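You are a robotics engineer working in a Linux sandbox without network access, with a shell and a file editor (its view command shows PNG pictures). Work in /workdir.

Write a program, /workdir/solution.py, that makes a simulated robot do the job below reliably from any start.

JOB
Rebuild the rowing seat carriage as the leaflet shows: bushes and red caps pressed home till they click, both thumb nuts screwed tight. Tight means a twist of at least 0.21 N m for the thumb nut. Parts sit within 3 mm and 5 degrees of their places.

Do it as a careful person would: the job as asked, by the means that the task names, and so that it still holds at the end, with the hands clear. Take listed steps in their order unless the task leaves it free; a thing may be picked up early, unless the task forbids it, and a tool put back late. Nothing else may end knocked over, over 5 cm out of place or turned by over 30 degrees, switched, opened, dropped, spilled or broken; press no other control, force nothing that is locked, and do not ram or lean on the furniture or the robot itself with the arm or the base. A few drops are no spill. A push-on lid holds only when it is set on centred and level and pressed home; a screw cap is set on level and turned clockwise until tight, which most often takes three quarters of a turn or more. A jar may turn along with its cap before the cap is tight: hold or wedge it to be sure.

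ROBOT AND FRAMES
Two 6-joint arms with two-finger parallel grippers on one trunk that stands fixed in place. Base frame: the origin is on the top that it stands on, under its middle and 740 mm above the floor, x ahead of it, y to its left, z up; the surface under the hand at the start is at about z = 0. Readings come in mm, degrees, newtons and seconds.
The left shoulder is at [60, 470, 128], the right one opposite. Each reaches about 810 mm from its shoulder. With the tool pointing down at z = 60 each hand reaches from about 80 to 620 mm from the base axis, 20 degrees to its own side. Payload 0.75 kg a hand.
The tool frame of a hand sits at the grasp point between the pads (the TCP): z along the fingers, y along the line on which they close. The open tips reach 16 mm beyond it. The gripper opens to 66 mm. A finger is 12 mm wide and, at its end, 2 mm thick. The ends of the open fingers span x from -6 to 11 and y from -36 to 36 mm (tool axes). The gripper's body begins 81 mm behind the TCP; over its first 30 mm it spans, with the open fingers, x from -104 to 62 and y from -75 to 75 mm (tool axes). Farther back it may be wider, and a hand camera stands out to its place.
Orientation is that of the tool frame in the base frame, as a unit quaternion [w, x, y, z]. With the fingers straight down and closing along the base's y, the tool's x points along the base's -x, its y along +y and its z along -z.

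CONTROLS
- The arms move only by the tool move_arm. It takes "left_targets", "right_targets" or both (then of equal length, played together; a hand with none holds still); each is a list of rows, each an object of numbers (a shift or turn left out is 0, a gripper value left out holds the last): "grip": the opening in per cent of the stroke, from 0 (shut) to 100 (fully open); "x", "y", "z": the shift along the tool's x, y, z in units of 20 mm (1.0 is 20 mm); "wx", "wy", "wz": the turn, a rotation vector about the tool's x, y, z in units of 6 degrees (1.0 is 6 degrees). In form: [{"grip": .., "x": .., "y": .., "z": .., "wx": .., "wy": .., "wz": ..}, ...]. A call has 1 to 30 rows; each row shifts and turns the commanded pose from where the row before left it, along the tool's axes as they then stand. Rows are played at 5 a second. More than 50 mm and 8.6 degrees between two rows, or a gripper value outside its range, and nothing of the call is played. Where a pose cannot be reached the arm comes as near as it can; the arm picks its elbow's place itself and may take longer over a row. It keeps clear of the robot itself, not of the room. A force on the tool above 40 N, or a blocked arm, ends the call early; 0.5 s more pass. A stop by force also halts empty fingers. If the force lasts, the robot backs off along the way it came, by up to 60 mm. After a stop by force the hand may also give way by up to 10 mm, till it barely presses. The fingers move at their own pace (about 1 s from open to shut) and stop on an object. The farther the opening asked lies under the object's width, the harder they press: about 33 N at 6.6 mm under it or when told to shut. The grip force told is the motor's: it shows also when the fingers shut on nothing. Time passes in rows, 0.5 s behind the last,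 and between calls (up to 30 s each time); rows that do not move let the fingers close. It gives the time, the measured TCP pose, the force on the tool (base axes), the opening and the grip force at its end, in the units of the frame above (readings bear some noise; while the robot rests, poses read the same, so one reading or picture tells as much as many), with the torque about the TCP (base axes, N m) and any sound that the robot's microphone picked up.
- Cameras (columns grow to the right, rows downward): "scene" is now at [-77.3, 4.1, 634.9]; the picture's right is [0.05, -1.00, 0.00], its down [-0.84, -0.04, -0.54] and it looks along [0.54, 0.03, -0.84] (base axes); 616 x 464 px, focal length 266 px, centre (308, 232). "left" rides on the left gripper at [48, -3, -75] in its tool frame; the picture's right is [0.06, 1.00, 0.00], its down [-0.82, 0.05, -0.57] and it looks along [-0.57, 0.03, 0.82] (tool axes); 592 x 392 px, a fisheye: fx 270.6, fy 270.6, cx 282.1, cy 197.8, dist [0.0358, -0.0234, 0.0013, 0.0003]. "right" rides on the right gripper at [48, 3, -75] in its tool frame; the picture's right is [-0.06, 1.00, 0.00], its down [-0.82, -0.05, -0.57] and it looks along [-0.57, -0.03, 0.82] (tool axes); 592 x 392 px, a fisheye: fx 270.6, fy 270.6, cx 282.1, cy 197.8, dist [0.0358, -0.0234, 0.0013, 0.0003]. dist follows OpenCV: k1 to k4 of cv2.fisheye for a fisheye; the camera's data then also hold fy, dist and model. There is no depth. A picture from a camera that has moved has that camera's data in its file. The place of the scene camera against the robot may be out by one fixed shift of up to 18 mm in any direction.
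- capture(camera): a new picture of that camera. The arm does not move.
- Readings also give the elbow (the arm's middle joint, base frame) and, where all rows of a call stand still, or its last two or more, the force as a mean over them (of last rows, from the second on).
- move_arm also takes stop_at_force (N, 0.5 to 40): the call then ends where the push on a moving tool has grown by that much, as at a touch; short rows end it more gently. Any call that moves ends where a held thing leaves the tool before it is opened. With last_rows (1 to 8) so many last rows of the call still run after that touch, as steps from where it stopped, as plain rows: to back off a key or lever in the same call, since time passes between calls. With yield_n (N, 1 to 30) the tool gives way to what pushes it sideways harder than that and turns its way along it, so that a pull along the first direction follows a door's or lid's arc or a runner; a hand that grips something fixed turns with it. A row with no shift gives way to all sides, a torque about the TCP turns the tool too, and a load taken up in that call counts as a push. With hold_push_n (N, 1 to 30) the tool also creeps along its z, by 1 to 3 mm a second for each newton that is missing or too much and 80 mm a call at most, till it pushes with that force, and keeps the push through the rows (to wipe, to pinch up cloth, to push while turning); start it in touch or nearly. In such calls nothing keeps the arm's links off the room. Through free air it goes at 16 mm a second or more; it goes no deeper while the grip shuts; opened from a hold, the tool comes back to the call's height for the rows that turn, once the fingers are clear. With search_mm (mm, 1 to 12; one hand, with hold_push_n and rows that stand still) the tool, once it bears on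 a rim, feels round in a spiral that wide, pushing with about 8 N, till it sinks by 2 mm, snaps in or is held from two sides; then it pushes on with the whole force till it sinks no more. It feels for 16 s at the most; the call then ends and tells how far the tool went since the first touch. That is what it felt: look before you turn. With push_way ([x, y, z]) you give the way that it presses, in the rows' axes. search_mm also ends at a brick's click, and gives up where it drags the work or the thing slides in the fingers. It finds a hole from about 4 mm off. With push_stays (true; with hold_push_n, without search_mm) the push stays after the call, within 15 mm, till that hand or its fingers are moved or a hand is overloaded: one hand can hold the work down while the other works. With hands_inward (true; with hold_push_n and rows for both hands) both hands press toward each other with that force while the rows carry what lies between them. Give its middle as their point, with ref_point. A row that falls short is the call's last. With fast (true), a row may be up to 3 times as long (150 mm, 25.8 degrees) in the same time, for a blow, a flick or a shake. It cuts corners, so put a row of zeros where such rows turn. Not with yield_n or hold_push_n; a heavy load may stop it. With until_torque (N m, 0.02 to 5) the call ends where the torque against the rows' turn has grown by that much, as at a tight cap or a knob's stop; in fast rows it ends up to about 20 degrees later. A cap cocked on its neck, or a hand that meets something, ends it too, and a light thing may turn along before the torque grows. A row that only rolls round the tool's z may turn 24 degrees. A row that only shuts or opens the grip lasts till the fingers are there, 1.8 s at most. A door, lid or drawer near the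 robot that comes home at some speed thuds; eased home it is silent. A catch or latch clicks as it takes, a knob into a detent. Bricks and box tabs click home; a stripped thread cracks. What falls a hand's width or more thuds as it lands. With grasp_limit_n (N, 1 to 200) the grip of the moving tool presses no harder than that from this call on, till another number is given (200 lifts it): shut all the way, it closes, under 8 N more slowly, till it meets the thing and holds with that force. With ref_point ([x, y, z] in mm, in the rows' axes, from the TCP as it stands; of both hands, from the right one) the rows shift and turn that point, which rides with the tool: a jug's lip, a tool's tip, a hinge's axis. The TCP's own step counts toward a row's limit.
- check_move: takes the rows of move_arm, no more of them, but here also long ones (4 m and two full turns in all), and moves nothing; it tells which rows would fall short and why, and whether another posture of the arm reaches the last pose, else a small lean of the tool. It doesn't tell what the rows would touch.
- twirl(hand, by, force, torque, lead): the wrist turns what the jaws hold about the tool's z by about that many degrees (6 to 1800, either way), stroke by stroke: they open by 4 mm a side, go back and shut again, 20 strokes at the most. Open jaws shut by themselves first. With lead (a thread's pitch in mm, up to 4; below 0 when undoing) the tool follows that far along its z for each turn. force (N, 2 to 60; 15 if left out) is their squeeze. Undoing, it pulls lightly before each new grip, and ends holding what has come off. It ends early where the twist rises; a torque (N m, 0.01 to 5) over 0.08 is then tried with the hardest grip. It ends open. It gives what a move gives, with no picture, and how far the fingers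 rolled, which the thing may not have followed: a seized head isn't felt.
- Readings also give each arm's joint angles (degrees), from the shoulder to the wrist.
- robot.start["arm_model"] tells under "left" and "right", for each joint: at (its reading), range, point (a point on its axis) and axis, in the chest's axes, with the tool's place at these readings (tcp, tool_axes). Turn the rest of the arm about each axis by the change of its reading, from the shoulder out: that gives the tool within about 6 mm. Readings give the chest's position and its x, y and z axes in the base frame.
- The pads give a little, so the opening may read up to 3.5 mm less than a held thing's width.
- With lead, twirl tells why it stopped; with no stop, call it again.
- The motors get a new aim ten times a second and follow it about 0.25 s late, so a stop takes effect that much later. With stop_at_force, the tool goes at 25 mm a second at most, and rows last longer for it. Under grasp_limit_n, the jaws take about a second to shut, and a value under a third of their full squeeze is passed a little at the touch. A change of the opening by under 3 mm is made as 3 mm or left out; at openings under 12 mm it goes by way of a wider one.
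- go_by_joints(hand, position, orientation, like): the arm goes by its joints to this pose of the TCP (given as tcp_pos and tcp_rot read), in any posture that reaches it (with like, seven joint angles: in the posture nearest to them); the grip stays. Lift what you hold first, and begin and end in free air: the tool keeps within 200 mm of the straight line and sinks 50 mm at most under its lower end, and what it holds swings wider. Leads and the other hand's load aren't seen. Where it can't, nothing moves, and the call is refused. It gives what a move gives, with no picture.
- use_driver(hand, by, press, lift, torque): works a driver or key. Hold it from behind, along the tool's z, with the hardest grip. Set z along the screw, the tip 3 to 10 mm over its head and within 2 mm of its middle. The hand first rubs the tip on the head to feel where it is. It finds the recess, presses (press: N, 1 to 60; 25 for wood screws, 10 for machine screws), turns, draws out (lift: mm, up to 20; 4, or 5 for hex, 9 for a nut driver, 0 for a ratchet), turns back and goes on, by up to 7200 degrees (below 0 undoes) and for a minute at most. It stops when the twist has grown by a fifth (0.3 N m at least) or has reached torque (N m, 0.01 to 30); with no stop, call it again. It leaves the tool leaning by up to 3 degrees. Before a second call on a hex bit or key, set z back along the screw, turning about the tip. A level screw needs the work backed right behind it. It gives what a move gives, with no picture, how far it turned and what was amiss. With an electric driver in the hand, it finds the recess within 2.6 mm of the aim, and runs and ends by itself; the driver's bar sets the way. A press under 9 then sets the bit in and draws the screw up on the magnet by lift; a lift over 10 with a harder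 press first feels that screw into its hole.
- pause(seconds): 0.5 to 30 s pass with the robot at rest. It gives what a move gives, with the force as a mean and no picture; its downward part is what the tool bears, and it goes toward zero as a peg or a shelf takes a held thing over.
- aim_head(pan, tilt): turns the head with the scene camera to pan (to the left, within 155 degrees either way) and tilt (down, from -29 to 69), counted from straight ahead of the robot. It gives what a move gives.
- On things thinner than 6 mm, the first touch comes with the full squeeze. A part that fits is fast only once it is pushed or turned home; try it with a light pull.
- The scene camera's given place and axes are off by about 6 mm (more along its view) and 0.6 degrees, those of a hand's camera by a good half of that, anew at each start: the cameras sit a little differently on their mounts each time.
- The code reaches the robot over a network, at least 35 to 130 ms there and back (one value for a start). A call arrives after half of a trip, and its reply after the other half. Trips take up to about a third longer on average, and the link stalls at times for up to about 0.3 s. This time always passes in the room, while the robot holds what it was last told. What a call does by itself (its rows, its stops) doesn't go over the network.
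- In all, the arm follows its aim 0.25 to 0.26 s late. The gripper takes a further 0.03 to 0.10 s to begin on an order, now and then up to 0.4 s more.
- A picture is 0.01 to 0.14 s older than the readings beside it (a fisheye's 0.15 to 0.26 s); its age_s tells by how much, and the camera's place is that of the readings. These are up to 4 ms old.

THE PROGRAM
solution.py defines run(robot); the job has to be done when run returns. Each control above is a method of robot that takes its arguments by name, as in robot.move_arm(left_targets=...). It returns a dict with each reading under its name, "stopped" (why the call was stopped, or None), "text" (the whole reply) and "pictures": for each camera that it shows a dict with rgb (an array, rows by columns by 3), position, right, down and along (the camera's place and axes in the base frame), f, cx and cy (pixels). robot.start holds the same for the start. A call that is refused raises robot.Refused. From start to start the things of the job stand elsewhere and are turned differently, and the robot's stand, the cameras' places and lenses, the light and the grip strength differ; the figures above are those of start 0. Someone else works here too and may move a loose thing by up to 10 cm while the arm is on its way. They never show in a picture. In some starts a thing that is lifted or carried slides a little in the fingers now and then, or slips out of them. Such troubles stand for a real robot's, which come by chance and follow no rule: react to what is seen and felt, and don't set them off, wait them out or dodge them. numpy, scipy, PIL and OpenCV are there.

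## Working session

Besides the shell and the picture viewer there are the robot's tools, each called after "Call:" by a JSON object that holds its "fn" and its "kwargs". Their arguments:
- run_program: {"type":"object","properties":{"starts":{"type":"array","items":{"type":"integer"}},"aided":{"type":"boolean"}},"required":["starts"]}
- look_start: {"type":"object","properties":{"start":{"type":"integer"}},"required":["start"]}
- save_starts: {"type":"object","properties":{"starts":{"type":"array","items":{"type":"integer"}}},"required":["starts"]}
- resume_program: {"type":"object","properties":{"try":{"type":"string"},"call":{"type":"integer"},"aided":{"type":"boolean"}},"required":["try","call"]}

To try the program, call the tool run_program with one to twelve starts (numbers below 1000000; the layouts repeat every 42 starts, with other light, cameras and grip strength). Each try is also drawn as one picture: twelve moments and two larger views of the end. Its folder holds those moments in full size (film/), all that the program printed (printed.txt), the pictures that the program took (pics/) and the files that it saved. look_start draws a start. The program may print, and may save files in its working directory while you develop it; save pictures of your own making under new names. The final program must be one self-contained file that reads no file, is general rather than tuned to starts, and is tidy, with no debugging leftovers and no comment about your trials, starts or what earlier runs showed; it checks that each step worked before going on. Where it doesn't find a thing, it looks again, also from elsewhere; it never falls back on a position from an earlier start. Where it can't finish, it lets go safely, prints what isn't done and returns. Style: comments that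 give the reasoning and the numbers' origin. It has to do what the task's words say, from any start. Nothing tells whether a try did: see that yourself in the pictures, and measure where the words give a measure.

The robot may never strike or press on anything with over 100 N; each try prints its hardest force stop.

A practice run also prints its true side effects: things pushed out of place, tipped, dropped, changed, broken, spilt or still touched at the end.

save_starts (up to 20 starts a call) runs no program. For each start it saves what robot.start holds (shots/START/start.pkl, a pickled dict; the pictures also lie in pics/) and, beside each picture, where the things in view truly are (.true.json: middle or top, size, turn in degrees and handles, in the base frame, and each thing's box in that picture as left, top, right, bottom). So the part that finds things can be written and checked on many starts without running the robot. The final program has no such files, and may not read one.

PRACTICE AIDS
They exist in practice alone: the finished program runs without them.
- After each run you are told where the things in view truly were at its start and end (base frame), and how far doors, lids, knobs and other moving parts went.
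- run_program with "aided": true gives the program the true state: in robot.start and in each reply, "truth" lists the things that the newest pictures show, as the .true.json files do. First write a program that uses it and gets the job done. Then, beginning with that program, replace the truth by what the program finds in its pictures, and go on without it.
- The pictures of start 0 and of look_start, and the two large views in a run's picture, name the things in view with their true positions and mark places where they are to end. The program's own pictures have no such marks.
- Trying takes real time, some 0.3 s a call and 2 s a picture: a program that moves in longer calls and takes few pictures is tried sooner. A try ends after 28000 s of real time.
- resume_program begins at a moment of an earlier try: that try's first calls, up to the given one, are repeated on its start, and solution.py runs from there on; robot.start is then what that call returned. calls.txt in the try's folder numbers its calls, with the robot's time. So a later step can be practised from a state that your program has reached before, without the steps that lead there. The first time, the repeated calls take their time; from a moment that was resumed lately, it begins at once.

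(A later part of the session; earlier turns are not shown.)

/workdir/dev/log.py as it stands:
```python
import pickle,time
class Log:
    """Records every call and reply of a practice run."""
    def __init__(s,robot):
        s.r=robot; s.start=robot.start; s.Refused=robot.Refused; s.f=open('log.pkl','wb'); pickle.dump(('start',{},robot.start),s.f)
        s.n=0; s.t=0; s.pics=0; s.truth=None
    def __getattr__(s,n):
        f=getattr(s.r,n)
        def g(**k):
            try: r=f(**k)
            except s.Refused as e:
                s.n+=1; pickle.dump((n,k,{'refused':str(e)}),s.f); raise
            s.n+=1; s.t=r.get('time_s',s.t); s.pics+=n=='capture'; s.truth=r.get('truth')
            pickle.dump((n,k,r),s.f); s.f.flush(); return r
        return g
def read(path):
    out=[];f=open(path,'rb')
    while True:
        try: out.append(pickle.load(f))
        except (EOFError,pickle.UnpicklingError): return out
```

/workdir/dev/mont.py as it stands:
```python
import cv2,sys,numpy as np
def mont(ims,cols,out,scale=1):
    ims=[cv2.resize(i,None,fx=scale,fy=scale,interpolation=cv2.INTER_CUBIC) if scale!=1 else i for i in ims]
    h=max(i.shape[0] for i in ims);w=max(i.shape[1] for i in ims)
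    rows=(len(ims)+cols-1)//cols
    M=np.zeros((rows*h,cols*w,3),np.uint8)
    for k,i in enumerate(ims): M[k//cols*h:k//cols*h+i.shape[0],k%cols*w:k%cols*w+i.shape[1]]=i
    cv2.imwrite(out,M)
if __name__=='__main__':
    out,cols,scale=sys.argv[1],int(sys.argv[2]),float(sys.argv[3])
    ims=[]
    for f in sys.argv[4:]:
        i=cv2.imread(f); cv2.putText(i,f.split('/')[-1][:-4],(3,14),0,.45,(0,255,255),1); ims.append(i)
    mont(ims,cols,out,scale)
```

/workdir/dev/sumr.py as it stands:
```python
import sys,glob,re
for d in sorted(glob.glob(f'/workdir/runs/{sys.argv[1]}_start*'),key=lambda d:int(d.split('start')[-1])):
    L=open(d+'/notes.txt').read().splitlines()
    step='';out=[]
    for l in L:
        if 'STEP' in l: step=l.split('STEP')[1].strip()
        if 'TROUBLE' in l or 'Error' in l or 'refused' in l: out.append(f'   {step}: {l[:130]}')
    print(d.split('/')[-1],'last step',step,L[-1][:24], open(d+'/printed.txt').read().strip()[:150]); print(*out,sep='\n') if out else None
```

Call:
{"fn": "run_program", "kwargs": {"starts": [10,11,12,13,14,15,16,17,18,19], "aided": true}}

```text
start 10: the program ran to its end; ended at 1155 s after 661 calls; force stops 1, the hardest at 45 N; side effects: none; picture: runs/020_start10/film.png
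truly, at the start (base frame, mm): side plate middle [400.0, -451.0, 24.0], turned 105.0 degrees; spacer ring middle [139.0, -96.0, 4.0], turned 152.0 degrees; seat roller middle [169.0, -292.0, 25.0], turned 152.0 degrees; guide roller middle [474.0, 221.0, 11.0], turned 10.0 degrees; spacer sleeve middle [162.0, 282.0, 20.0], turned 94.0 degrees; spacer ring middle [386.0, 136.0, 4.0], turned 171.0 degrees; seat roller middle [444.0, -19.0, 25.0], turned 166.0 degrees; guide roller middle [133.0, 15.0, 11.0], turned 97.0 degrees; spacer sleeve middle [302.0, 247.0, 20.0], turned 50.0 degrees; bronze bush middle [188.0, -57.0, 8.0], turned 89.0 degrees; thumb nut middle [102.0, -343.0, 13.0], turned -148.0 degrees; push cap middle [252.0, -330.0, 8.0], turned -56.0 degrees; bronze bush middle [620.0, 162.0, 8.0], turned 11.0 degrees; thumb nut middle [447.0, -166.0, 13.0], turned 178.0 degrees; push cap middle [171.0, -356.0, 8.0], turned 4.0 degrees; carriage frame middle [317.0, -130.0, 55.0], turned -90.0 degrees
truly, at the end (base frame, mm): side plate middle [317.0, -130.0, 102.0], turned -91.0 degrees; seat roller middle [330.0, -59.0, 61.0], turned 72.0 degrees; guide roller middle [280.0, -94.0, 39.0], turned -80.0 degrees; seat roller middle [329.0, -200.0, 61.0], turned -124.0 degrees; guide roller middle [280.0, -165.0, 39.0], turned 5.0 degrees; thumb nut middle [330.0, -60.0, 107.0], turned -14.0 degrees; push cap middle [280.0, -93.0, 103.0], turned -131.0 degrees; thumb nut middle [330.0, -200.0, 107.0], turned -58.0 degrees; push cap middle [280.0, -165.0, 103.0], turned -25.0 degrees; dumbbell bar middle [255.0, 680.0, 92.0], turned -90.0 degrees; green plate middle [405.0, 514.0, 65.0], turned -97.0 degrees; yellow plate middle [405.0, 422.0,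 59.0], turned 93.0 degrees; rubber washer middle [405.0, 468.0, 36.0], turned 90.0 degrees; white plate middle [405.0, 560.0, 48.0], turned -90.0 degrees; star nut middle [405.0, 376.0, 38.0], turned 0.0 degrees; blue plate middle [405.0, 330.0, 53.0], turned 91.0 degrees

start 11: the program ran to its end; ended at 1257 s after 711 calls; force stops 9, the hardest at 54 N; side effects: db white r on the floor; db leaflet was pushed out of place; db white r was pushed out of place; picture: runs/020_start11/film.png
truly, at the start (base frame, mm): side plate middle [326.0, -433.0, 20.0], turned -173.0 degrees; spacer ring middle [123.0, 263.0, 4.0], turned -92.0 degrees; seat roller middle [217.0, 153.0, 25.0], turned 60.0 degrees; guide roller middle [208.0, 222.0, 11.0], turned 36.0 degrees; spacer sleeve middle [308.0, 211.0, 20.0], turned 94.0 degrees; spacer ring middle [117.0, 23.0, 4.0], turned -110.0 degrees; seat roller middle [447.0, 255.0, 25.0], turned 22.0 degrees; guide roller middle [359.0, 69.0, 11.0], turned 142.0 degrees; spacer sleeve middle [46.0, 128.0, 20.0], turned -15.0 degrees; bronze bush middle [263.0, 332.0, 8.0], turned -82.0 degrees; thumb nut middle [228.0, -278.0, 13.0], turned -107.0 degrees; push cap middle [85.0, -338.0, 8.0], turned 176.0 degrees; bronze bush middle [436.0, 141.0, 8.0], turned -33.0 degrees; thumb nut middle [422.0, -88.0, 13.0], turned 101.0 degrees; push cap middle [381.0, -169.0, 8.0], turned -116.0 degrees; carriage frame middle [267.0, -80.0, 55.0], turned -90.0 degrees
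truly, at the end (base frame, mm): 
Stopped: stopped in row 10 (left hand): the force on the tool passed its limit at 54 N (the readings are from after the stop); the commanded pose is now the measured one. Not done: thumb nut, push cap, push cap.

start 12: the program ran to its end; ended at 1694 s after 918 calls; force stops 1, the hardest at 42 N; side effects: db nut r was pushed out of place; db nut r was dropped, not set down; picture: runs/020_start12/film.png
truly, at the start (base frame, mm): side plate middle [516.0, -389.0, 25.0], turned -173.0 degrees; spacer ring middle [315.0, 314.0, 4.0], turned 87.0 degrees; seat roller middle [539.0, 312.0, 25.0], turned -95.0 degrees; guide roller middle [184.0, -76.0, 11.0], turned -50.0 degrees; spacer sleeve middle [183.0, 277.0, 20.0], turned 85.0 degrees; spacer ring middle [455.0, 175.0, 4.0], turned 94.0 degrees; seat roller middle [453.0, 92.0, 25.0], turned 147.0 degrees; guide roller middle [223.0, 360.0, 11.0], turned 171.0 degrees; spacer sleeve middle [443.0, -155.0, 20.0], turned 178.0 degrees; bronze bush middle [314.0, 102.0, 8.0], turned -160.0 degrees; thumb nut middle [373.0, -239.0, 13.0], turned -116.0 degrees; push cap middle [83.0, -317.0, 8.0], turned -173.0 degrees; bronze bush middle [291.0, 226.0, 8.0], turned 17.0 degrees; thumb nut middle [298.0, -260.0, 13.0], turned 169.0 degrees; push cap middle [259.0, -326.0, 8.0], turned -158.0 degrees; carriage frame middle [317.0, -80.0, 55.0], turned -90.0 degrees
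truly, at the end (base frame, mm): side plate middle [317.0, -80.0, 102.0], turned -90.0 degrees; guide roller middle [280.0, -44.0, 39.0], turned -108.0 degrees; seat roller middle [330.0, -150.0, 61.0], turned 148.0 degrees; guide roller middle [280.0, -116.0, 39.0], turned 56.0 degrees; thumb nut middle [330.0, -150.0, 107.0], turned 58.0 degrees; push cap middle [280.0, -116.0, 103.0], turned -133.0 degrees; thumb nut middle [330.0, -10.0, 107.0], turned 30.0 degrees; push cap middle [280.0, -44.0, 103.0], turned 129.0 degrees; yellow plate middle [405.0, 472.0, 59.0], turned 93.0 degrees; star nut middle [278.0, 470.0, 9.0], turned 146.0 degrees; green plate middle [405.0, 564.0, 65.0], turned -98.0 degrees; blue plate middle [405.0, 380.0, 53.0], turned 90.0 degrees; rubber washer middle [405.0, 518.0, 36.0], turned 90.0 degrees; dumbbell bar middle [255.0, 730.0, 92.0], turned -90.0 degrees; white plate middle [405.0, 610.0, 48.0], turned -90.0 degrees

start 13: the program ran to its end; ended at 1026 s after 577 calls; force stops 0; side effects: none; picture: runs/020_start13/film.png
truly, at the start (base frame, mm): side plate middle [377.0, -300.0, 24.0], turned -16.0 degrees; spacer ring middle [373.0, 80.0, 4.0], turned -90.0 degrees; seat roller middle [391.0, 207.0, 25.0], turned 169.0 degrees; guide roller middle [183.0, 84.0, 11.0], turned -28.0 degrees; spacer sleeve middle [291.0, 273.0, 20.0], turned 18.0 degrees; spacer ring middle [467.0, -74.0, 4.0], turned 81.0 degrees; seat roller middle [86.0, 166.0, 25.0], turned -147.0 degrees; guide roller middle [196.0, -9.0, 11.0], turned 124.0 degrees; spacer sleeve middle [369.0, 129.0, 20.0], turned 168.0 degrees; bronze bush middle [478.0, 220.0, 8.0], turned 4.0 degrees; thumb nut middle [188.0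, -204.0, 13.0], turned -82.0 degrees; push cap middle [306.0, -350.0, 8.0], turned 126.0 degrees; bronze bush middle [195.0, -127.0, 8.0], turned -16.0 degrees; thumb nut middle [173.0, -347.0, 13.0], turned -171.0 degrees; push cap middle [139.0, -240.0, 8.0], turned -168.0 degrees; carriage frame middle [317.0, -80.0, 55.0], turned -90.0 degrees
truly, at the end (base frame, mm): side plate middle [327.0, -80.0, 115.0], turned -90.0 degrees; seat roller middle [329.0, -10.0, 61.0], turned 33.0 degrees; guide roller middle [280.0, -116.0, 39.0], turned -102.0 degrees; spacer sleeve middle [279.0, -116.0, 70.0], turned -15.0 degrees; seat roller middle [330.0, -150.0, 61.0], turned 36.0 degrees; guide roller middle [279.0, -44.0, 39.0], turned 46.0 degrees; spacer sleeve middle [279.0, -44.0, 70.0], turned 65.0 degrees; bronze bush middle [330.0, -150.0, 82.0], turned -32.0 degrees; thumb nut middle [188.0, -204.0, 13.0], turned -82.0 degrees; push cap middle [306.0, -350.0, 8.0], turned 126.0 degrees; thumb nut middle [173.0, -347.0, 13.0], turned -171.0 degrees; push cap middle [139.0, -240.0, 8.0], turned -168.0 degrees; yellow plate middle [405.0, 472.0, 59.0], turned 93.0 degrees; green plate middle [405.0, 564.0, 65.0], turned -97.0 degrees; blue plate middle [405.0, 380.0, 53.0], turned 91.0 degrees; star nut middle [405.0, 426.0, 38.0], turned 0.0 degrees
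Stopped: the side plate is not found. Not done: side plate, thumb nut, thumb nut, push cap, push cap.

start 14: the program ran to its end; ended at 970 s after 604 calls; force stops 0; side effects: none; picture: runs/020_start14/film.png
truly, at the start (base frame, mm): side plate middle [402.0, -334.0, 25.0], turned -32.0 degrees; spacer ring middle [111.0, 299.0, 4.0], turned 148.0 degrees; seat roller middle [581.0, 254.0, 25.0], turned -127.0 degrees; guide roller middle [312.0, 176.0, 11.0], turned -45.0 degrees; spacer sleeve middle [498.0, -14.0, 20.0], turned 107.0 degrees; spacer ring middle [347.0, 253.0, 4.0], turned -148.0 degrees; seat roller middle [471.0, 104.0, 25.0], turned -63.0 degrees; guide roller middle [393.0, 175.0, 11.0], turned 44.0 degrees; spacer sleeve middle [264.0, 244.0, 20.0], turned 166.0 degrees; bronze bush middle [478.0, -142.0, 8.0], turned -8.0 degrees; thumb nut middle [145.0, -171.0, 13.0], turned -55.0 degrees; push cap middle [434.0, -205.0, 8.0], turned -59.0 degrees; bronze bush middle [427.0, 1.0, 8.0], turned -6.0 degrees; thumb nut middle [290.0, 82.0, 13.0], turned 30.0 degrees; push cap middle [108.0, -32.0, 8.0], turned -65.0 degrees; carriage frame middle [317.0, -80.0, 55.0], turned -90.0 degrees
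truly, at the end (base frame, mm): side plate middle [317.0, -79.0, 102.0], turned -90.0 degrees; guide roller middle [280.0, -43.0, 39.0], turned -146.0 degrees; spacer sleeve middle [280.0, -115.0, 70.0], turned 123.0 degrees; seat roller middle [330.0, -150.0, 61.0], turned -18.0 degrees; guide roller middle [280.0, -115.0, 39.0], turned -64.0 degrees; thumb nut middle [330.0, -10.0, 107.0], turned 133.0 degrees; push cap middle [280.0, -116.0, 103.0], turned -30.0 degrees; thumb nut middle [330.0, -150.0, 107.0], turned 45.0 degrees; push cap middle [280.0, -44.0, 103.0], turned -126.0 degrees; yellow plate middle [405.0, 472.0, 59.0], turned 93.0 degrees; green plate middle [405.0, 564.0, 65.0], turned -97.0 degrees; blue plate middle [405.0, 380.0, 53.0], turned 91.0 degrees; star nut middle [405.0, 426.0, 38.0], turned 0.0 degrees; rubber washer middle [405.0, 518.0, 36.0], turned 90.0 degrees; dumbbell bar middle [255.0, 730.0, 92.0], turned -90.0 degrees; white plate middle [405.0, 610.0, 48.0], turned -90.0 degrees

start 15: the program ran to its end; ended at 987 s after 610 calls; force stops 1, the hardest at 44 N; side effects: none; picture: runs/020_start15/film.png
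truly, at the start (base frame, mm): side plate middle [448.0, -487.0, 20.0], turned 30.0 degrees; spacer ring middle [448.0, 144.0, 4.0], turned 105.0 degrees; seat roller middle [296.0, 46.0, 25.0], turned 65.0 degrees; guide roller middle [417.0, 192.0, 11.0], turned 96.0 degrees; spacer sleeve middle [152.0, 181.0, 20.0], turned -145.0 degrees; spacer ring middle [342.0, 219.0, 4.0], turned 73.0 degrees; seat roller middle [315.0, -300.0, 25.0], turned -162.0 degrees; guide roller middle [53.0, 114.0, 11.0], turned 101.0 degrees; spacer sleeve middle [165.0, 131.0, 20.0], turned -83.0 degrees; bronze bush middle [313.0, 156.0, 8.0], turned 25.0 degrees; thumb nut middle [151.0, -114.0, 13.0], turned -99.0 degrees; push cap middle [267.0, -406.0, 8.0], turned 23.0 degrees; bronze bush middle [438.0, -14.0, 8.0], turned -120.0 degrees; thumb nut middle [144.0, -371.0, 13.0], turned -60.0 degrees; push cap middle [208.0, -451.0, 8.0], turned -84.0 degrees; carriage frame middle [317.0, -130.0, 55.0], turned -90.0 degrees
truly, at the end (base frame, mm): side plate middle [317.0, -130.0, 102.0], turned -90.0 degrees; seat roller middle [330.0, -200.0, 61.0], turned 96.0 degrees; guide roller middle [280.0, -94.0, 39.0], turned 13.0 degrees; spacer sleeve middle [280.0, -94.0, 70.0], turned 108.0 degrees; guide roller middle [280.0, -166.0, 39.0], turned 144.0 degrees; spacer sleeve middle [280.0, -166.0, 70.0], turned -101.0 degrees; thumb nut middle [330.0, -60.0, 107.0], turned 91.0 degrees; push cap middle [280.0, -93.0, 103.0], turned -44.0 degrees; bronze bush middle [330.0, -200.0, 82.0], turned -90.0 degrees; thumb nut middle [330.0, -200.0, 107.0], turned -134.0 degrees; push cap middle [280.0, -165.0, 103.0], turned -40.0 degrees; dumbbell bar middle [255.0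, 680.0, 92.0], turned -90.0 degrees; green plate middle [405.0, 514.0, 65.0], turned -97.0 degrees; yellow plate middle [405.0, 422.0, 59.0], turned 93.0 degrees; rubber washer middle [405.0, 468.0, 36.0], turned 90.0 degrees; white plate middle [405.0, 560.0, 48.0], turned -90.0 degrees

start 16: the program ran to its end; ended at 910 s after 406 calls; force stops 2, the hardest at 57 N; side effects: db leaflet was pushed out of place; picture: runs/020_start16/film.png
truly, at the start (base frame, mm): side plate middle [356.0, -416.0, 24.0], turned 8.0 degrees; spacer ring middle [426.0, 177.0, 4.0], turned -65.0 degrees; seat roller middle [-5.0, 119.0, 25.0], turned -119.0 degrees; guide roller middle [232.0, 61.0, 11.0], turned -132.0 degrees; spacer sleeve middle [244.0, 165.0, 20.0], turned -83.0 degrees; spacer ring middle [355.0, -4.0, 4.0], turned 142.0 degrees; seat roller middle [237.0, -298.0, 25.0], turned -13.0 degrees; guide roller middle [288.0, 257.0, 11.0], turned -77.0 degrees; spacer sleeve middle [176.0, 184.0, 20.0], turned 134.0 degrees; bronze bush middle [82.0, 67.0, 8.0], turned -1.0 degrees; thumb nut middle [46.0, -88.0, 13.0], turned -148.0 degrees; push cap middle [177.0, -238.0, 8.0], turned 98.0 degrees; bronze bush middle [474.0, 194.0, 8.0], turned 159.0 degrees; thumb nut middle [77.0, -272.0, 13.0], turned -58.0 degrees; push cap middle [371.0, -203.0, 8.0], turned -81.0 degrees; carriage frame middle [267.0, -130.0, 55.0], turned -90.0 degrees
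truly, at the end (base frame, mm): side plate middle [356.0, -416.0, 24.0], turned 8.0 degrees; spacer ring middle [280.0, -200.0, 32.0], turned -101.0 degrees; seat roller middle [-5.0, 119.0, 25.0], turned -119.0 degrees; guide roller middle [226.0, 64.0, 11.0], turned -132.0 degrees; spacer sleeve middle [244.0, 165.0, 20.0], turned -83.0 degrees; seat roller middle [280.0, -59.0, 61.0], turned -101.0 degrees; guide roller middle [288.0, 257.0, 11.0], turned -77.0 degrees; spacer sleeve middle [176.0, 184.0, 20.0], turned 134.0 degrees; bronze bush middle [82.0, 67.0, 8.0], turned -1.0 degrees; thumb nut middle [46.0, -88.0, 13.0], turned -148.0 degrees; push cap middle [177.0, -238.0, 8.0], turned 98.0 degrees; bronze bush middle [474.0, 194.0, 8.0], turned 159.0 degrees; thumb nut middle [77.0, -272.0, 13.0], turned -58.0 degrees; push cap middle [371.0, -203.0, 8.0], turned -81.0 degrees; green plate middle [353.0, 515.0, 65.0], turned 0.0 degrees; yellow plate middle [355.0, 422.0, 59.0], turned 93.0 degrees
Stopped: stopped in row 11 (left hand): the force on the tool passed its limit at 57 N (the readings are from after the stop); the commanded pose is now the measured one. Not done: seat roller, bronze bush, bronze bush, guide roller, guide roller, spacer sleeve, spacer sleeve, side plate, thumb nut, thumb nut, push cap, push cap.

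start 17: the program ran to its end; ended at 263 s after 121 calls; force stops 9, the hardest at 57 N; side effects: none; picture: runs/020_start17/film.png
truly, at the start (base frame, mm): side plate middle [433.0, -353.0, 25.0], turned 95.0 degrees; spacer ring middle [432.0, 118.0, 4.0], turned -160.0 degrees; seat roller middle [309.0, 192.0, 25.0], turned -83.0 degrees; guide roller middle [156.0, 303.0, 11.0], turned 155.0 degrees; spacer sleeve middle [352.0, 71.0, 20.0], turned -85.0 degrees; spacer ring middle [289.0, 64.0, 4.0], turned -115.0 degrees; seat roller middle [224.0, 126.0, 25.0], turned 153.0 degrees; guide roller middle [182.0, 8.0, 11.0], turned 180.0 degrees; spacer sleeve middle [380.0, 265.0, 20.0], turned -51.0 degrees; bronze bush middle [529.0, 195.0, 8.0], turned -122.0 degrees; thumb nut middle [140.0, -85.0, 13.0], turned -103.0 degrees; push cap middle [493.0, -179.0, 8.0], turned 163.0 degrees; bronze bush middle [485.0, 87.0, 8.0], turned -127.0 degrees; thumb nut middle [239.0, -242.0, 13.0], turned 162.0 degrees; push cap middle [258.0, -377.0, 8.0], turned 37.0 degrees; carriage frame middle [317.0, -80.0, 55.0], turned -90.0 degrees
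truly, at the end (base frame, mm): side plate middle [433.0, -353.0, 25.0], turned 95.0 degrees; spacer ring middle [184.0, -5.0, 26.0], turned -178.0 degrees; seat roller middle [309.0, 192.0, 25.0], turned -83.0 degrees; guide roller middle [156.0, 303.0, 11.0], turned 155.0 degrees; spacer sleeve middle [352.0, 71.0, 20.0], turned -85.0 degrees; spacer ring middle [330.0, -10.0, 32.0], turned 77.0 degrees; seat roller middle [224.0, 126.0, 25.0], turned 153.0 degrees; guide roller middle [182.0, 8.0, 11.0], turned 180.0 degrees; spacer sleeve middle [380.0, 265.0, 20.0], turned -51.0 degrees; bronze bush middle [529.0, 195.0, 8.0], turned -122.0 degrees; thumb nut middle [140.0, -85.0, 13.0], turned -103.0 degrees; push cap middle [493.0, -179.0, 8.0], turned 163.0 degrees; bronze bush middle [485.0, 87.0, 8.0], turned -127.0 degrees; thumb nut middle [239.0, -242.0, 13.0], turned 162.0 degrees; push cap middle [258.0, -377.0, 8.0], turned 37.0 degrees; yellow plate middle [405.0, 472.0, 59.0], turned 93.0 degrees
Stopped: stopped in row 19 (right hand): the arm was blocked (hand on something outside); the commanded pose is now the measured one. Not done: spacer ring, seat roller, seat roller, bronze bush, bronze bush, guide roller, guide roller, spacer sleeve, spacer sleeve, side plate, thumb nut, thumb nut, push cap, push cap.

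start 18: the program ran to its end; ended at 969 s after 597 calls; force stops 1, the hardest at 42 N; side effects: none; picture: runs/020_start18/film.png
truly, at the start (base frame, mm): side plate middle [442.0, -330.0, 25.0], turned -88.0 degrees; spacer ring middle [126.0, 159.0, 4.0], turned 32.0 degrees; seat roller middle [331.0, 264.0, 25.0], turned -13.0 degrees; guide roller middle [284.0, 71.0, 11.0], turned 22.0 degrees; spacer sleeve middle [491.0, 196.0, 20.0], turned 85.0 degrees; spacer ring middle [457.0, 58.0, 4.0], turned -37.0 degrees; seat roller middle [155.0, -61.0, 25.0], turned 66.0 degrees; guide roller middle [458.0, -70.0, 11.0], turned -50.0 degrees; spacer sleeve middle [412.0, 245.0, 20.0], turned 106.0 degrees; bronze bush middle [562.0, 208.0, 8.0], turned 150.0 degrees; thumb nut middle [271.0, -457.0, 13.0], turned 99.0 degrees; push cap middle [417.0, -192.0, 8.0], turned -113.0 degrees; bronze bush middle [415.0, 118.0, 8.0], turned -148.0 degrees; thumb nut middle [190.0, -255.0, 13.0], turned 96.0 degrees; push cap middle [490.0, -138.0, 8.0], turned 165.0 degrees; carriage frame middle [317.0, -80.0, 55.0], turned -90.0 degrees
truly, at the end (base frame, mm): side plate middle [317.0, -80.0, 102.0], turned -90.0 degrees; seat roller middle [329.0, -150.0, 61.0], turned -5.0 degrees; guide roller middle [280.0, -116.0, 39.0], turned 81.0 degrees; spacer sleeve middle [280.0, -44.0, 70.0], turned -62.0 degrees; spacer ring middle [330.0, -150.0, 32.0], turned -35.0 degrees; guide roller middle [280.0, -44.0, 39.0], turned -73.0 degrees; spacer sleeve middle [280.0, -116.0, 70.0], turned 62.0 degrees; bronze bush middle [329.0, -150.0, 82.0], turned 126.0 degrees; thumb nut middle [330.0, -10.0, 107.0], turned -179.0 degrees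; push cap middle [280.0, -116.0, 103.0], turned -67.0 degrees; thumb nut middle [330.0, -150.0, 107.0], turned -165.0 degrees; push cap middle [280.0, -44.0, 103.0], turned 19.0 degrees; yellow plate middle [405.0, 472.0, 59.0], turned 93.0 degrees; green plate middle [405.0, 564.0, 65.0], turned -97.0 degrees; blue plate middle [405.0, 380.0, 53.0], turned 91.0 degrees; star nut middle [405.0, 426.0, 38.0], turned 0.0 degrees

start 19: the program ran to its end; ended at 1064 s after 472 calls; force stops 0; side effects: none; picture: runs/020_start19/film.png
truly, at the start (base frame, mm): side plate middle [396.0, -281.0, 26.0], turned 20.0 degrees; spacer ring middle [295.0, 309.0, 4.0], turned 55.0 degrees; seat roller middle [125.0, 289.0, 25.0], turned -15.0 degrees; guide roller middle [182.0, 88.0, 11.0], turned 64.0 degrees; spacer sleeve middle [457.0, -71.0, 20.0], turned 79.0 degrees; spacer ring middle [283.0, 136.0, 4.0], turned -70.0 degrees; seat roller middle [473.0, 256.0, 25.0], turned -153.0 degrees; guide roller middle [422.0, 133.0, 11.0], turned -130.0 degrees; spacer sleeve middle [480.0, 198.0, 20.0], turned 133.0 degrees; bronze bush middle [299.0, 236.0, 8.0], turned -86.0 degrees; thumb nut middle [215.0, -369.0, 13.0], turned -14.0 degrees; push cap middle [324.0, -299.0, 8.0], turned 166.0 degrees; bronze bush middle [471.0, -132.0, 8.0], turned 63.0 degrees; thumb nut middle [133.0, -154.0, 13.0], turned -35.0 degrees; push cap middle [350.0, -397.0, 8.0], turned 15.0 degrees; carriage frame middle [317.0, -80.0, 55.0], turned -90.0 degrees
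truly, at the end (base frame, mm): side plate middle [396.0, -281.0, 26.0], turned 20.0 degrees; spacer ring middle [330.0, -150.0, 32.0], turned 14.0 degrees; seat roller middle [138.0, -159.0, 48.0], turned -119.0 degrees; guide roller middle [182.0, 88.0, 11.0], turned 64.0 degrees; spacer sleeve middle [457.0, -71.0, 20.0], turned 79.0 degrees; seat roller middle [330.0, -10.0, 61.0], turned 104.0 degrees; guide roller middle [422.0, 133.0, 11.0], turned -130.0 degrees; spacer sleeve middle [480.0, 198.0, 20.0], turned 133.0 degrees; bronze bush middle [299.0, 236.0, 8.0], turned -86.0 degrees; thumb nut middle [215.0, -369.0, 13.0], turned -14.0 degrees; bronze bush middle [471.0, -132.0, 8.0], turned 63.0 degrees; thumb nut middle [133.0, -155.0, 13.0], turned -35.0 degrees; push cap middle [350.0, -397.0, 8.0], turned 15.0 degrees; yellow plate middle [405.0, 472.0, 59.0], turned 93.0 degrees; green plate middle [405.0, 564.0, 65.0], turned -97.0 degrees; blue plate middle [405.0, 380.0, 53.0], turned 91.0 degrees
Stopped: the fingers missed the seat roller. Not done: seat roller, bronze bush, bronze bush, guide roller, guide roller, spacer sleeve, spacer sleeve, side plate, thumb nut, thumb nut, push cap, push cap.
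```

```bash
cd /workdir
python3 dev/sumr.py 020; grep -h "on axle" runs/020_*/notes.txt | cut -c1-80; for s in 10 14 15 18; do grep -B3 "stroke.*False True" runs/020_start$s/notes.txt | cut -c1-70| tr '\n' ' '; echo; done
```

```text
020_start10 last step 14 push cap [660 p161 t1152]    chec 
   5 bronze bush: [208 p62 t397] TROUBLE the arm is in its own way
   11 thumb nut: [448 p120 t786] TROUBLE the thumb nut has not taken its thread
   11 thumb nut: [470 p126 t826] TROUBLE the thumb nut has not taken its thread
020_start11 last step 12 thumb nut [709 p172 t1253] TROUBLE Stopped: stopped in row 10 (left hand): the force on the tool passed its limit at 54 N (the readings are from after the stop); the commanded pose is n
   2 seat roller: [109 p28 t194] TROUBLE stopped in row 1 (right hand): the held thing left the tool; the commanded pose is now the measured one
   2 seat roller: [127 p34 t234] TROUBLE stopped in row 12 (left hand): the held thing left the tool; the commanded pose is now the measured one
   3 seat roller: [174 p47 t333] TROUBLE the fingers met something above the seat roller
   3 seat roller: [209 p55 t400] TROUBLE stopped in row 5 (right hand): the held thing left the tool; the commanded pose is now the measured one
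   7 guide roller: [387 p95 t700] TROUBLE stopped in row 7 (left hand): the arm was blocked (hand on something outside); the commanded pose is now th
   11 thumb nut: [538 p133 t935] TROUBLE stopped in row 13 (right hand): the held thing left the tool; the commanded pose is now the measured one
   12 thumb nut: [637 p145 t1102] TROUBLE stopped in row 15 (left hand): the force on the tool passed its limit at 40 N (the readings are from afte
   12 thumb nut: [643 p147 t1115] TROUBLE stopped in row 10 (left hand): the force on the tool passed its limit at 47 N (the readings are from afte
   12 thumb nut: [651 p150 t1137] TROUBLE the arm is in its own way
   12 thumb nut: [657 p152 t1151] TROUBLE stopped in row 5 (left hand): the force on the tool passed its limit at 42 N (the readings are from after
   12 thumb nut: [663 p154 t1165] TROUBLE stopped in row 10 (left hand): the force on the tool passed its limit at 47 N (the readings are from afte
   12 thumb nut: [669 p156 t1178] TROUBLE stopped in row 10 (left hand): the force on the tool passed its limit at 47 N (the readings are from afte
   12 thumb nut: [675 p158 t1190] TROUBLE stopped in row 5 (left hand): the force on the tool passed its limit at 46 N (the readings are from after
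   12 thumb nut: [681 p160 t1204] TROUBLE stopped in row 8 (left hand): the force on the tool passed its limit at 45 N (the readings are from after
   12 thumb nut: [701 p169 t1236] TROUBLE stopped in row 6 (left hand): the force on the tool passed its limit at 49 N (the readings are from after
   12 thumb nut: [709 p172 t1253] TROUBLE stopped in row 10 (left hand): the force on the tool passed its limit at 54 N (the readings are from afte
020_start12 last step 14 push cap [917 p236 t1690]    chec 
   1 spacer ring: [93 p29 t204] TROUBLE the fingers missed the spacer ring
   1 spacer ring: [141 p47 t322] TROUBLE stopped in row 4 (left hand): the force on the tool passed its limit at 42 N (the readings are from after t
   1 spacer ring: [142 p47 t323] TROUBLE stopped in row 3 (left hand): the held thing left the tool; the commanded pose is now the measured one
   12 thumb nut: [565 p142 t1039] TROUBLE stopped in row 6 (right hand): the held thing left the tool; the commanded pose is now the measured one
   12 thumb nut: [590 p152 t1086] TROUBLE the fingers missed the thumb nut
   12 thumb nut: [609 p159 t1126] TROUBLE the fingers missed the thumb nut
   12 thumb nut: [624 p164 t1160] TROUBLE the fingers missed the thumb nut
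   12 thumb nut: [640 p170 t1206] TROUBLE the arm is in its own way
   12 thumb nut: [652 p174 t1230] TROUBLE the fingers met something above the thumb nut
   12 thumb nut: [672 p180 t1269] TROUBLE the fingers missed the thumb nut
   12 thumb nut: [711 p191 t1345] TROUBLE the thumb nut has not taken its thread
   12 thumb nut: [739 p200 t1392] TROUBLE the thumb nut is not on its pin
020_start13 last step 10 side plate [577 p187 t1026] TROUBLE Stopped: the side plate is not found. Not done: side plate, thumb nut, thumb nut, push cap, push cap.
   3 seat roller: [162 p47 t325] TROUBLE the fingers missed the seat roller
   10 side plate: [415 p102 t728] TROUBLE the side plate has slipped from the fingers
   10 side plate: [441 p115 t777] TROUBLE the side plate is not found
   10 side plate: [458 p124 t808] TROUBLE the side plate is not found
   10 side plate: [475 p133 t839] TROUBLE the side plate is not found
   10 side plate: [492 p142 t870] TROUBLE the side plate is not found
   10 side plate: [509 p151 t901] TROUBLE the side plate is not found
   10 side plate: [526 p160 t932] TROUBLE the side plate is not found
   10 side plate: [543 p169 t963] TROUBLE the side plate is not found
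   10 side plate: [560 p178 t994] TROUBLE the side plate is not found
   10 side plate: [577 p187 t1026] TROUBLE the side plate is not found
020_start14 last step 14 push cap [603 p123 t966]    check 
020_start15 last step 14 push cap [609 p130 t984]    check 
   12 thumb nut: [437 p97 t718] TROUBLE the arm is in its own way
   12 thumb nut: [443 p99 t727] TROUBLE the arm is in its own way
   12 thumb nut: [449 p101 t736] TROUBLE the arm is in its own way
   12 thumb nut: [455 p103 t747] TROUBLE the arm is in its own way
   12 thumb nut: [461 p105 t758] TROUBLE the arm is in its own way
   12 thumb nut: [467 p107 t770] TROUBLE the arm is in its own way
   12 thumb nut: [473 p109 t784] TROUBLE the arm is in its own way
   13 push cap: [578 p123 t942] TROUBLE the arm is in its own way
020_start16 last step 3 seat roller [404 p136 t904] TROUBLE  Stopped: stopped in row 11 (left hand): the force on the tool passed its limit at 57 N (the readings are from after the stop); the commanded pose is n
   3 seat roller: [112 p32 t200] TROUBLE stopped in row 15 (left hand): the force on the tool passed its limit at 42 N (the readings are from after 
   3 seat roller: [154 p49 t298] TROUBLE the fingers missed the seat roller
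   3 seat roller: [208 p71 t445] TROUBLE stopped in row 7 (left hand): the arm was blocked (hand on something outside); the commanded pose is now th
   3 seat roller: [223 p75 t476] TROUBLE the fingers missed the seat roller
   3 seat roller: [274 p95 t603] TROUBLE the fingers missed the seat roller
   3 seat roller: [289 p99 t634] TROUBLE the fingers missed the seat roller
   3 seat roller: [338 p115 t752] TROUBLE the fingers missed the seat roller
   3 seat roller: [357 p119 t790] TROUBLE the fingers missed the seat roller
   3 seat roller: [378 p126 t840] TROUBLE the fingers met something above the seat roller
   3 seat roller: [404 p136 t904] TROUBLE stopped in row 11 (left hand): the force on the tool passed its limit at 57 N (the readings are from after
020_start17 last step 1 spacer ring [119 p36 t259] TROUBLE s Stopped: stopped in row 19 (right hand): the arm was blocked (hand on something outside); the commanded pose is now the measured one. Not done: spacer
   1 spacer ring: [65 p18 t122] TROUBLE stopped in row 18 (right hand): the force on the tool passed its limit at 50 N (the readings are from after 
   1 spacer ring: [71 p20 t137] TROUBLE stopped in row 18 (right hand): the force on the tool passed its limit at 40 N (the readings are from after 
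   1 spacer ring: [77 p22 t152] TROUBLE stopped in row 18 (right hand): the force on the tool passed its limit at 49 N (the readings are from after 
   1 spacer ring: [83 p24 t168] TROUBLE stopped in row 18 (right hand): the force on the tool passed its limit at 53 N (the readings are from after 
   1 spacer ring: [89 p26 t183] TROUBLE stopped in row 18 (right hand): the force on the tool passed its limit at 54 N (the readings are from after 
   1 spacer ring: [95 p28 t198] TROUBLE stopped in row 19 (right hand): the force on the tool passed its limit at 57 N (the readings are from after 
   1 spacer ring: [101 p30 t213] TROUBLE stopped in row 18 (right hand): the force on the tool passed its limit at 51 N (the readings are from after
   1 spacer ring: [107 p32 t228] TROUBLE stopped in row 18 (right hand): the force on the tool passed its limit at 52 N (the readings are from after
   1 spacer ring: [113 p34 t243] TROUBLE stopped in row 18 (right hand): the force on the tool passed its limit at 50 N (the readings are from after
   1 spacer ring: [119 p36 t259] TROUBLE stopped in row 19 (right hand): the arm was blocked (hand on something outside); the commanded pose is now 
020_start18 last step 14 push cap [596 p119 t965]    check 
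   14 push cap: [584 p117 t949] TROUBLE the arm is in its own way
020_start19 last step 3 seat roller [471 p141 t1057] TROUBLE Stopped: the fingers missed the seat roller. Not done: seat roller, bronze bush, bronze bush, guide roller, guide roller, spacer sleeve, spacer sleeve
   3 seat roller: [223 p62 t430] TROUBLE the fingers missed the seat roller
   3 seat roller: [248 p71 t495] TROUBLE the fingers missed the seat roller
   3 seat roller: [311 p93 t630] TROUBLE the fingers met something above the seat roller
   3 seat roller: [356 p108 t746] TROUBLE the fingers missed the seat roller
   3 seat roller: [373 p112 t796] TROUBLE the fingers missed the seat roller
   3 seat roller: [392 p117 t847] TROUBLE the fingers missed the seat roller
   3 seat roller: [418 p125 t918] TROUBLE the fingers missed the seat roller
   3 seat roller: [434 p130 t962] TROUBLE the fingers met something above the seat roller
   3 seat roller: [452 p135 t1009] TROUBLE the fingers missed the seat roller
   3 seat roller: [471 p141 t1057] TROUBLE the fingers missed the seat roller
[447 p120 t781]    on axle 0.74 [-10.6  -1.4 102.3]
[469 p126 t821]    on axle 0.77 [-1.1 -3.7 99.5]
[490 p132 t858]    on axle 0.78 [-0.8  1.7 99.4]
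[574 p149 t1015]    on axle 0.89 [  0.6  -0.3 100.1]
[566 p140 t982]    on axle 0.60 [-0.3  0.9 99.4]
[518 p139 t960]    on axle 0.83 [  0.2  -0.6 100.1]
[710 p191 t1340]    on axle 0.89 [ 2.2  2.  90.2]
[728 p197 t1375]    on axle 0.82 [ 2.3 -1.5 90.7]
[807 p221 t1529]    on axle 0.94 [-1.  -0.3 99.5]
[419 p103 t682]    on axle 0.77 [ 0.5 -0.9 98.5]
[520 p113 t839]    on axle 0.92 [-0.1 -0.9 99.2]
[392 p95 t642]    on axle 0.70 [  0.    0.5 100. ]
[509 p119 t836]    on axle 0.72 [  1.9   2.3 104. ]
[406 p97 t676]    on axle 0.69 [ -0.1   0.4 100. ]
[492 p103 t803]    on axle 0.86 [ 0.6  0.8 98.9]
[525 p132 t921]    tighten 126.33 0.37 [526 p132 t922]    tighten 126.49 0.46 [527 p132 t922]    tighten 126.65 0.41 [527 p132 t922]    stroke 1743.96 False True 28.30 41.00 -- [614 p149 t1092]    tighten 2.92 0.14 [615 p149 t1093]    tighten 3.34 0.45 [616 p149 t1094]    tighten 3.58 0.38 [616 p149 t1094]    stroke 1932.80 False True 28.30 38.00 
[478 p103 t772]    tighten -149.32 0.31 [479 p103 t773]    tighten -148.30 0.51 [480 p103 t774]    tighten -148.08 0.43 [480 p103 t774]    stroke 1748.15 False True 28.40 44.00 -- [565 p113 t912]    tighten 154.09 0.37 [566 p113 t913]    tighten 154.88 0.49 [567 p113 t914]    tighten 155.12 0.41 [567 p113 t914]    stroke 1754.93 False True 28.40 42.00 
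[428 p95 t706]    tighten -155.89 0.14 [429 p95 t707]    tighten -155.64 0.45 [430 p95 t708]    tighten -155.30 0.38 [430 p95 t708]    stroke 1744.17 False True 28.30 38.00 -- [558 p119 t916]    tighten 6.57 0.37 [559 p119 t917]    tighten 6.80 0.52 [560 p119 t918]    tighten 7.42 0.39 [560 p119 t918]    stroke 1933.70 False True 28.40 39.00 
[465 p97 t768]    tighten 24.50 0.37 [466 p97 t768]    tighten 25.45 0.52 [467 p97 t769]    tighten 25.60 0.41 [467 p97 t769]    stroke 1923.27 False True 28.50 42.00 -- [535 p103 t874]    tighten 134.57 0.32 [536 p103 t874]    tighten 134.97 0.45 [537 p103 t875]    tighten 135.23 0.40 [537 p103 t875]    stroke 1743.31 False True 28.50 40.00 
```

```bash
cd /workdir; sed -n '/STEP 1 /,/p22 /p' runs/020_start17/notes.txt | cut -c1-330; cat dev/replay.py dev/pics.py; ls runs/020_start17 runs/020_start17/film
```

```text
[41 p12 t79] STEP 1 spacer ring
[41 p12 t79] candidate spacer ring -2.99 left [349.   78.5   4. ] [0. 0. 1.] 0.42 -53.55 0
[45 p13 t89]    near 0.16 [-0.1  0.1 -0.5 -0.   0.  -0. ]
[45 p13 t89] candidate spacer ring 3.00 left [428. 120.   4.] [0. 0. 1.] 0.95 -43.55 0
[47 p14 t92]    sees spacer ring [428.8 122.5   4. ] 0 1.00; bronze bush [524.8 200.    8. ] 0 0.99; bronze bush [480.8  91.2   8. ] 0 0.98; spacer sleeve [348.8  74.5  20. ] 0 0.85;
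[47 p14 t92] candidate spacer ring -3.00 left [428.8 122.5   4. ] [0. 0. 1.] 1.00 -43.28 0
[49 p15 t94]    near 0.84 [ 0.2 -1.4  0.2  0.  -0.   0. ]
[50 p15 t95]    settle [-0.1 -0.  -0.4] [ 0.1 -0.3 -0. ]
[51 p15 t97]    reach [ 0.6 -1.4 -0.1] [-0.7 -0.8 -0.2] [-3.6, 2.2, 6.0] 
[52 p15 t98]    grip 20.70 33.10 [-2.8, 2.2, 2.9]
[54 p16 t99]    load spacer ring 0.89 [ 1.7  0.  17.5] [  1.1  -0.  -57.3] 20.70
[54 p16 t99] hand over 0.08 (array([180.,   0.,   0.]), 300)
[56 p17 t103]    load spacer ring 0.74 [ 1.9  0.  17.2] [  1.   -0.1 -57.3] 20.70
[57 p17 t104]    reach [ -0.1   0.2 -32.5] [-0.1  0.2  0.1] [0.6, -0.5, 1.8] stopp
[58 p17 t106]    reach [ -0.5   1.5 -32.6] [0.2 0.3 0.2] [-1.1, -1.5, -0.3] stopp
[60 p17 t108] candidate spacer ring 0.00 right [180.4  -1.4   4. ] [0. 0. 1.] 2.00 75.60 0
[64 p18 t118]    sees guide roller [180.8   9.5  11. ] 0 0.64;
[64 p18 t118] candidate spacer ring 33.10 right [ 726.5 -358.5    4. ] [0. 0. 1.] 0.41 9.52 24
[65 p18 t122] TROUBLE stopped in row 18 (right hand): the force on the tool passed its limit at 50 N (the readings are from after the stop); the commanded pose is now the measured one
[68 p19 t127] loose push cap [ 258. -374.] 0 0.99; spacer sleeve [376. 266.] 0 0.98; push cap [ 491. -174.] 0 0.98; bronze bush [524. 197.] 0 0.97; spacer sleeve [350.  74.] 0 0.97; thumb nut [ 238. -238.] 0 0.95; thumb nut [138. -82.] 0 0.95; bronze bush [480.  88.] 0 0.93; guide roller [154. 306.] 0 0.87; seat roller [306. 195
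[68 p19 t127] candidate spacer ring 0.00 right [194.2  -3.2   4. ] [0. 0. 1.] 0.75 73.97 0
[70 p20 t133]    sees spacer sleeve [180.8  -2.5  20. ] 0 0.65;
[70 p20 t133] candidate spacer ring 32.24 right [ 728.8 -348.     4. ] [0. 0. 1.] 0.43 10.37 36
[71 p20 t137] TROUBLE stopped in row 18 (right hand): the force on the tool passed its limit at 40 N (the readings are from after the stop); the commanded pose is now the measured one
[74 p21 t142] loose push cap [ 258. -374.] 0 0.99; spacer sleeve [376. 266.] 0 0.98; push cap [ 491. -174.] 0 0.98; bronze bush [524. 197.] 0 0.97; spacer sleeve [350.  74.] 0 0.97; thumb nut [ 238. -238.] 0 0.96; thumb nut [138. -82.] 0 0.95; bronze bush [480.  88.] 0 0.94; guide roller [154. 306.] 0 0.86; seat roller [306. 195
[74 p21 t142] candidate spacer ring 0.00 right [194.2  -3.2   4. ] [0. 0. 1.] 0.76 73.97 0
[76 p22 t148]    sees spacer sleeve [181.   -2.2  20. ] 0 0.64;
import sys; sys.path.insert(0,'/workdir/dev')
from S import *; from log import read
np.set_printoptions(precision=2,suppress=True,linewidth=200)
def jac(ch,q):
    return np.array([step_to(ch.pose(q+d),ch.pose(q)) for d in .01*np.eye(6)]).T/.01
def torques(ch,q,r,h):
    J=jac(ch,q); return (J[:3].T@np.array(r[h+'_force'])/1000+np.radians(J[3:]).T@np.array(r[h+'_torque']))*57.296
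def commands(L,h):
    """yield (index, name, args, reply, list of commanded poses)"""
    cmd=None
    for i,(n,k,r) in enumerate(L):
        path=[]
        if n=='go_by_joints' and k['hand']==h:
            w,x,y,z=k['orientation']; cmd=pose(k['position'],Rotation.from_quat([x,y,z,w]).as_matrix()); path=[cmd]
        elif n=='move_arm' and h+'_targets' in k and cmd is not None:
            for row in k[h+'_targets']:
                cmd=cmd@pose([20*row.get(a,0) for a in 'xyz'],turn([6*row.get(a,0) for a in('wx','wy','wz')])); path.append(cmd)
        if path: yield i,n,k,r,path
def crop(v,pix,size=360,gam=1,pts=(),pad=8):
    lo,hi=pix.min(0),pix.max(0); c=np.round((lo+hi)/2); s=int((hi-lo).max()/2+pad)
    im=cv2.getRectSubPix(v.rgb,(2*s+1,2*s+1),tuple(map(float,c)))
    im=cv2.resize((255*(im[:,:,::-1]/255.)**gam).astype(np.uint8),(size,size),interpolation=cv2.INTER_CUBIC); k=size/(2*s+1)
    for u in pts: cv2.circle(im,tuple((((u-c+s+.5)*k-.5)*16).astype(int)),14,(0,255,0),-1,cv2.LINE_AA,4)
    return im[::-1,::-1].copy() if v.dist is not None else im
def hand_view(L,i,arms):
    """view of capture i with the given arms' beliefs"""
    h=L[i][1]['camera']; a=arms[h]; r=[x[2] for x in L[:i] if h+'_tcp_pos' in x[2]][-1]; a.note(r)
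    class R:
        def capture(s,camera): return L[i][2]
    a.robot=R(); return a.picture()
def new_arms(L):
    class R: start=L[0][2]
    b=Belief(); arms={h:Arm(R,h,b) for h in('left','right')}
    for h,a in arms.items(): a.find_fingers(R.start['pictures'][h])
    return arms
class End(BaseException): pass
class Replay:
    """Gives the logged replies in order."""
    class Refused(Exception): pass
    def __init__(s,run,stop=10**9):
        import glob
        s.L=read(glob.glob(f'/workdir/runs/{run}/log.pkl')[0]); s.start=s.L[0][2]; s.n=0; s.stop=stop
    def __getattr__(s,n):
        def g(**k):
            s.n+=1
            if s.n>=len(s.L) or s.n>s.stop or s.L[s.n][0]!=n: s.n-=1; s.asked=n,k; raise End()
            if 'refused' in s.L[s.n][2]: raise s.Refused(s.L[s.n][2]['refused'])
            return s.L[s.n][2]
        return g
def heightmap(room,marks=()):
    im=cv2.applyColorMap(np.clip(room.heights*255/300,0,255).astype(np.uint8),cv2.COLORMAP_TURBO); im=cv2.resize(im,None,fx=3,fy=3,interpolation=0)
    px=lambda p:tuple((((np.array(p[:2])-CORNER)/CELL+.5)*3)[::-1].astype(int).tolist())
    for pl,sh in room.things(): cv2.polylines(im,[cv2.convexHull(np.array([px(p) for p in carry(pl,sh.hull)]))],True,(255,255,255),1)
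    for p in marks: cv2.circle(im,px(p),2,(0,255,0),-1)
    return im[::-1,::-1].copy()
import sys,cv2,glob,numpy as np
from mont import mont
from log import read
ims=[]
for spec in sys.argv[3:]:
    run,ns=spec.split(':'); L=read(f'/workdir/runs/{run}/log.pkl')
    for n in ns.split(','):
        (c,p),=L[int(n)][2]['pictures'].items(); i=p['rgb'][:,:,::-1].copy()
        if c!='scene': i=i[::-1,::-1].copy()
        cv2.putText(i,run+' '+n,(3,14),0,.5,(0,255,255),1); ims.append(i)
mont(ims,int(sys.argv[1]),'/workdir/tmp/a.png',float(sys.argv[2]))
runs/020_start17:
calls.txt
film
film.png
kept.pkl
log.pkl
notes.txt
pics
printed.txt
solution.py
states.pkl

runs/020_start17/film:
00_0s.png
01_18s.png
02_45s.png
03_70s.png
04_85s.png
05_109s.png
06_127s.png
07_157s.png
08_183s.png
09_214s.png
10_233s.png
11_263s.png
```

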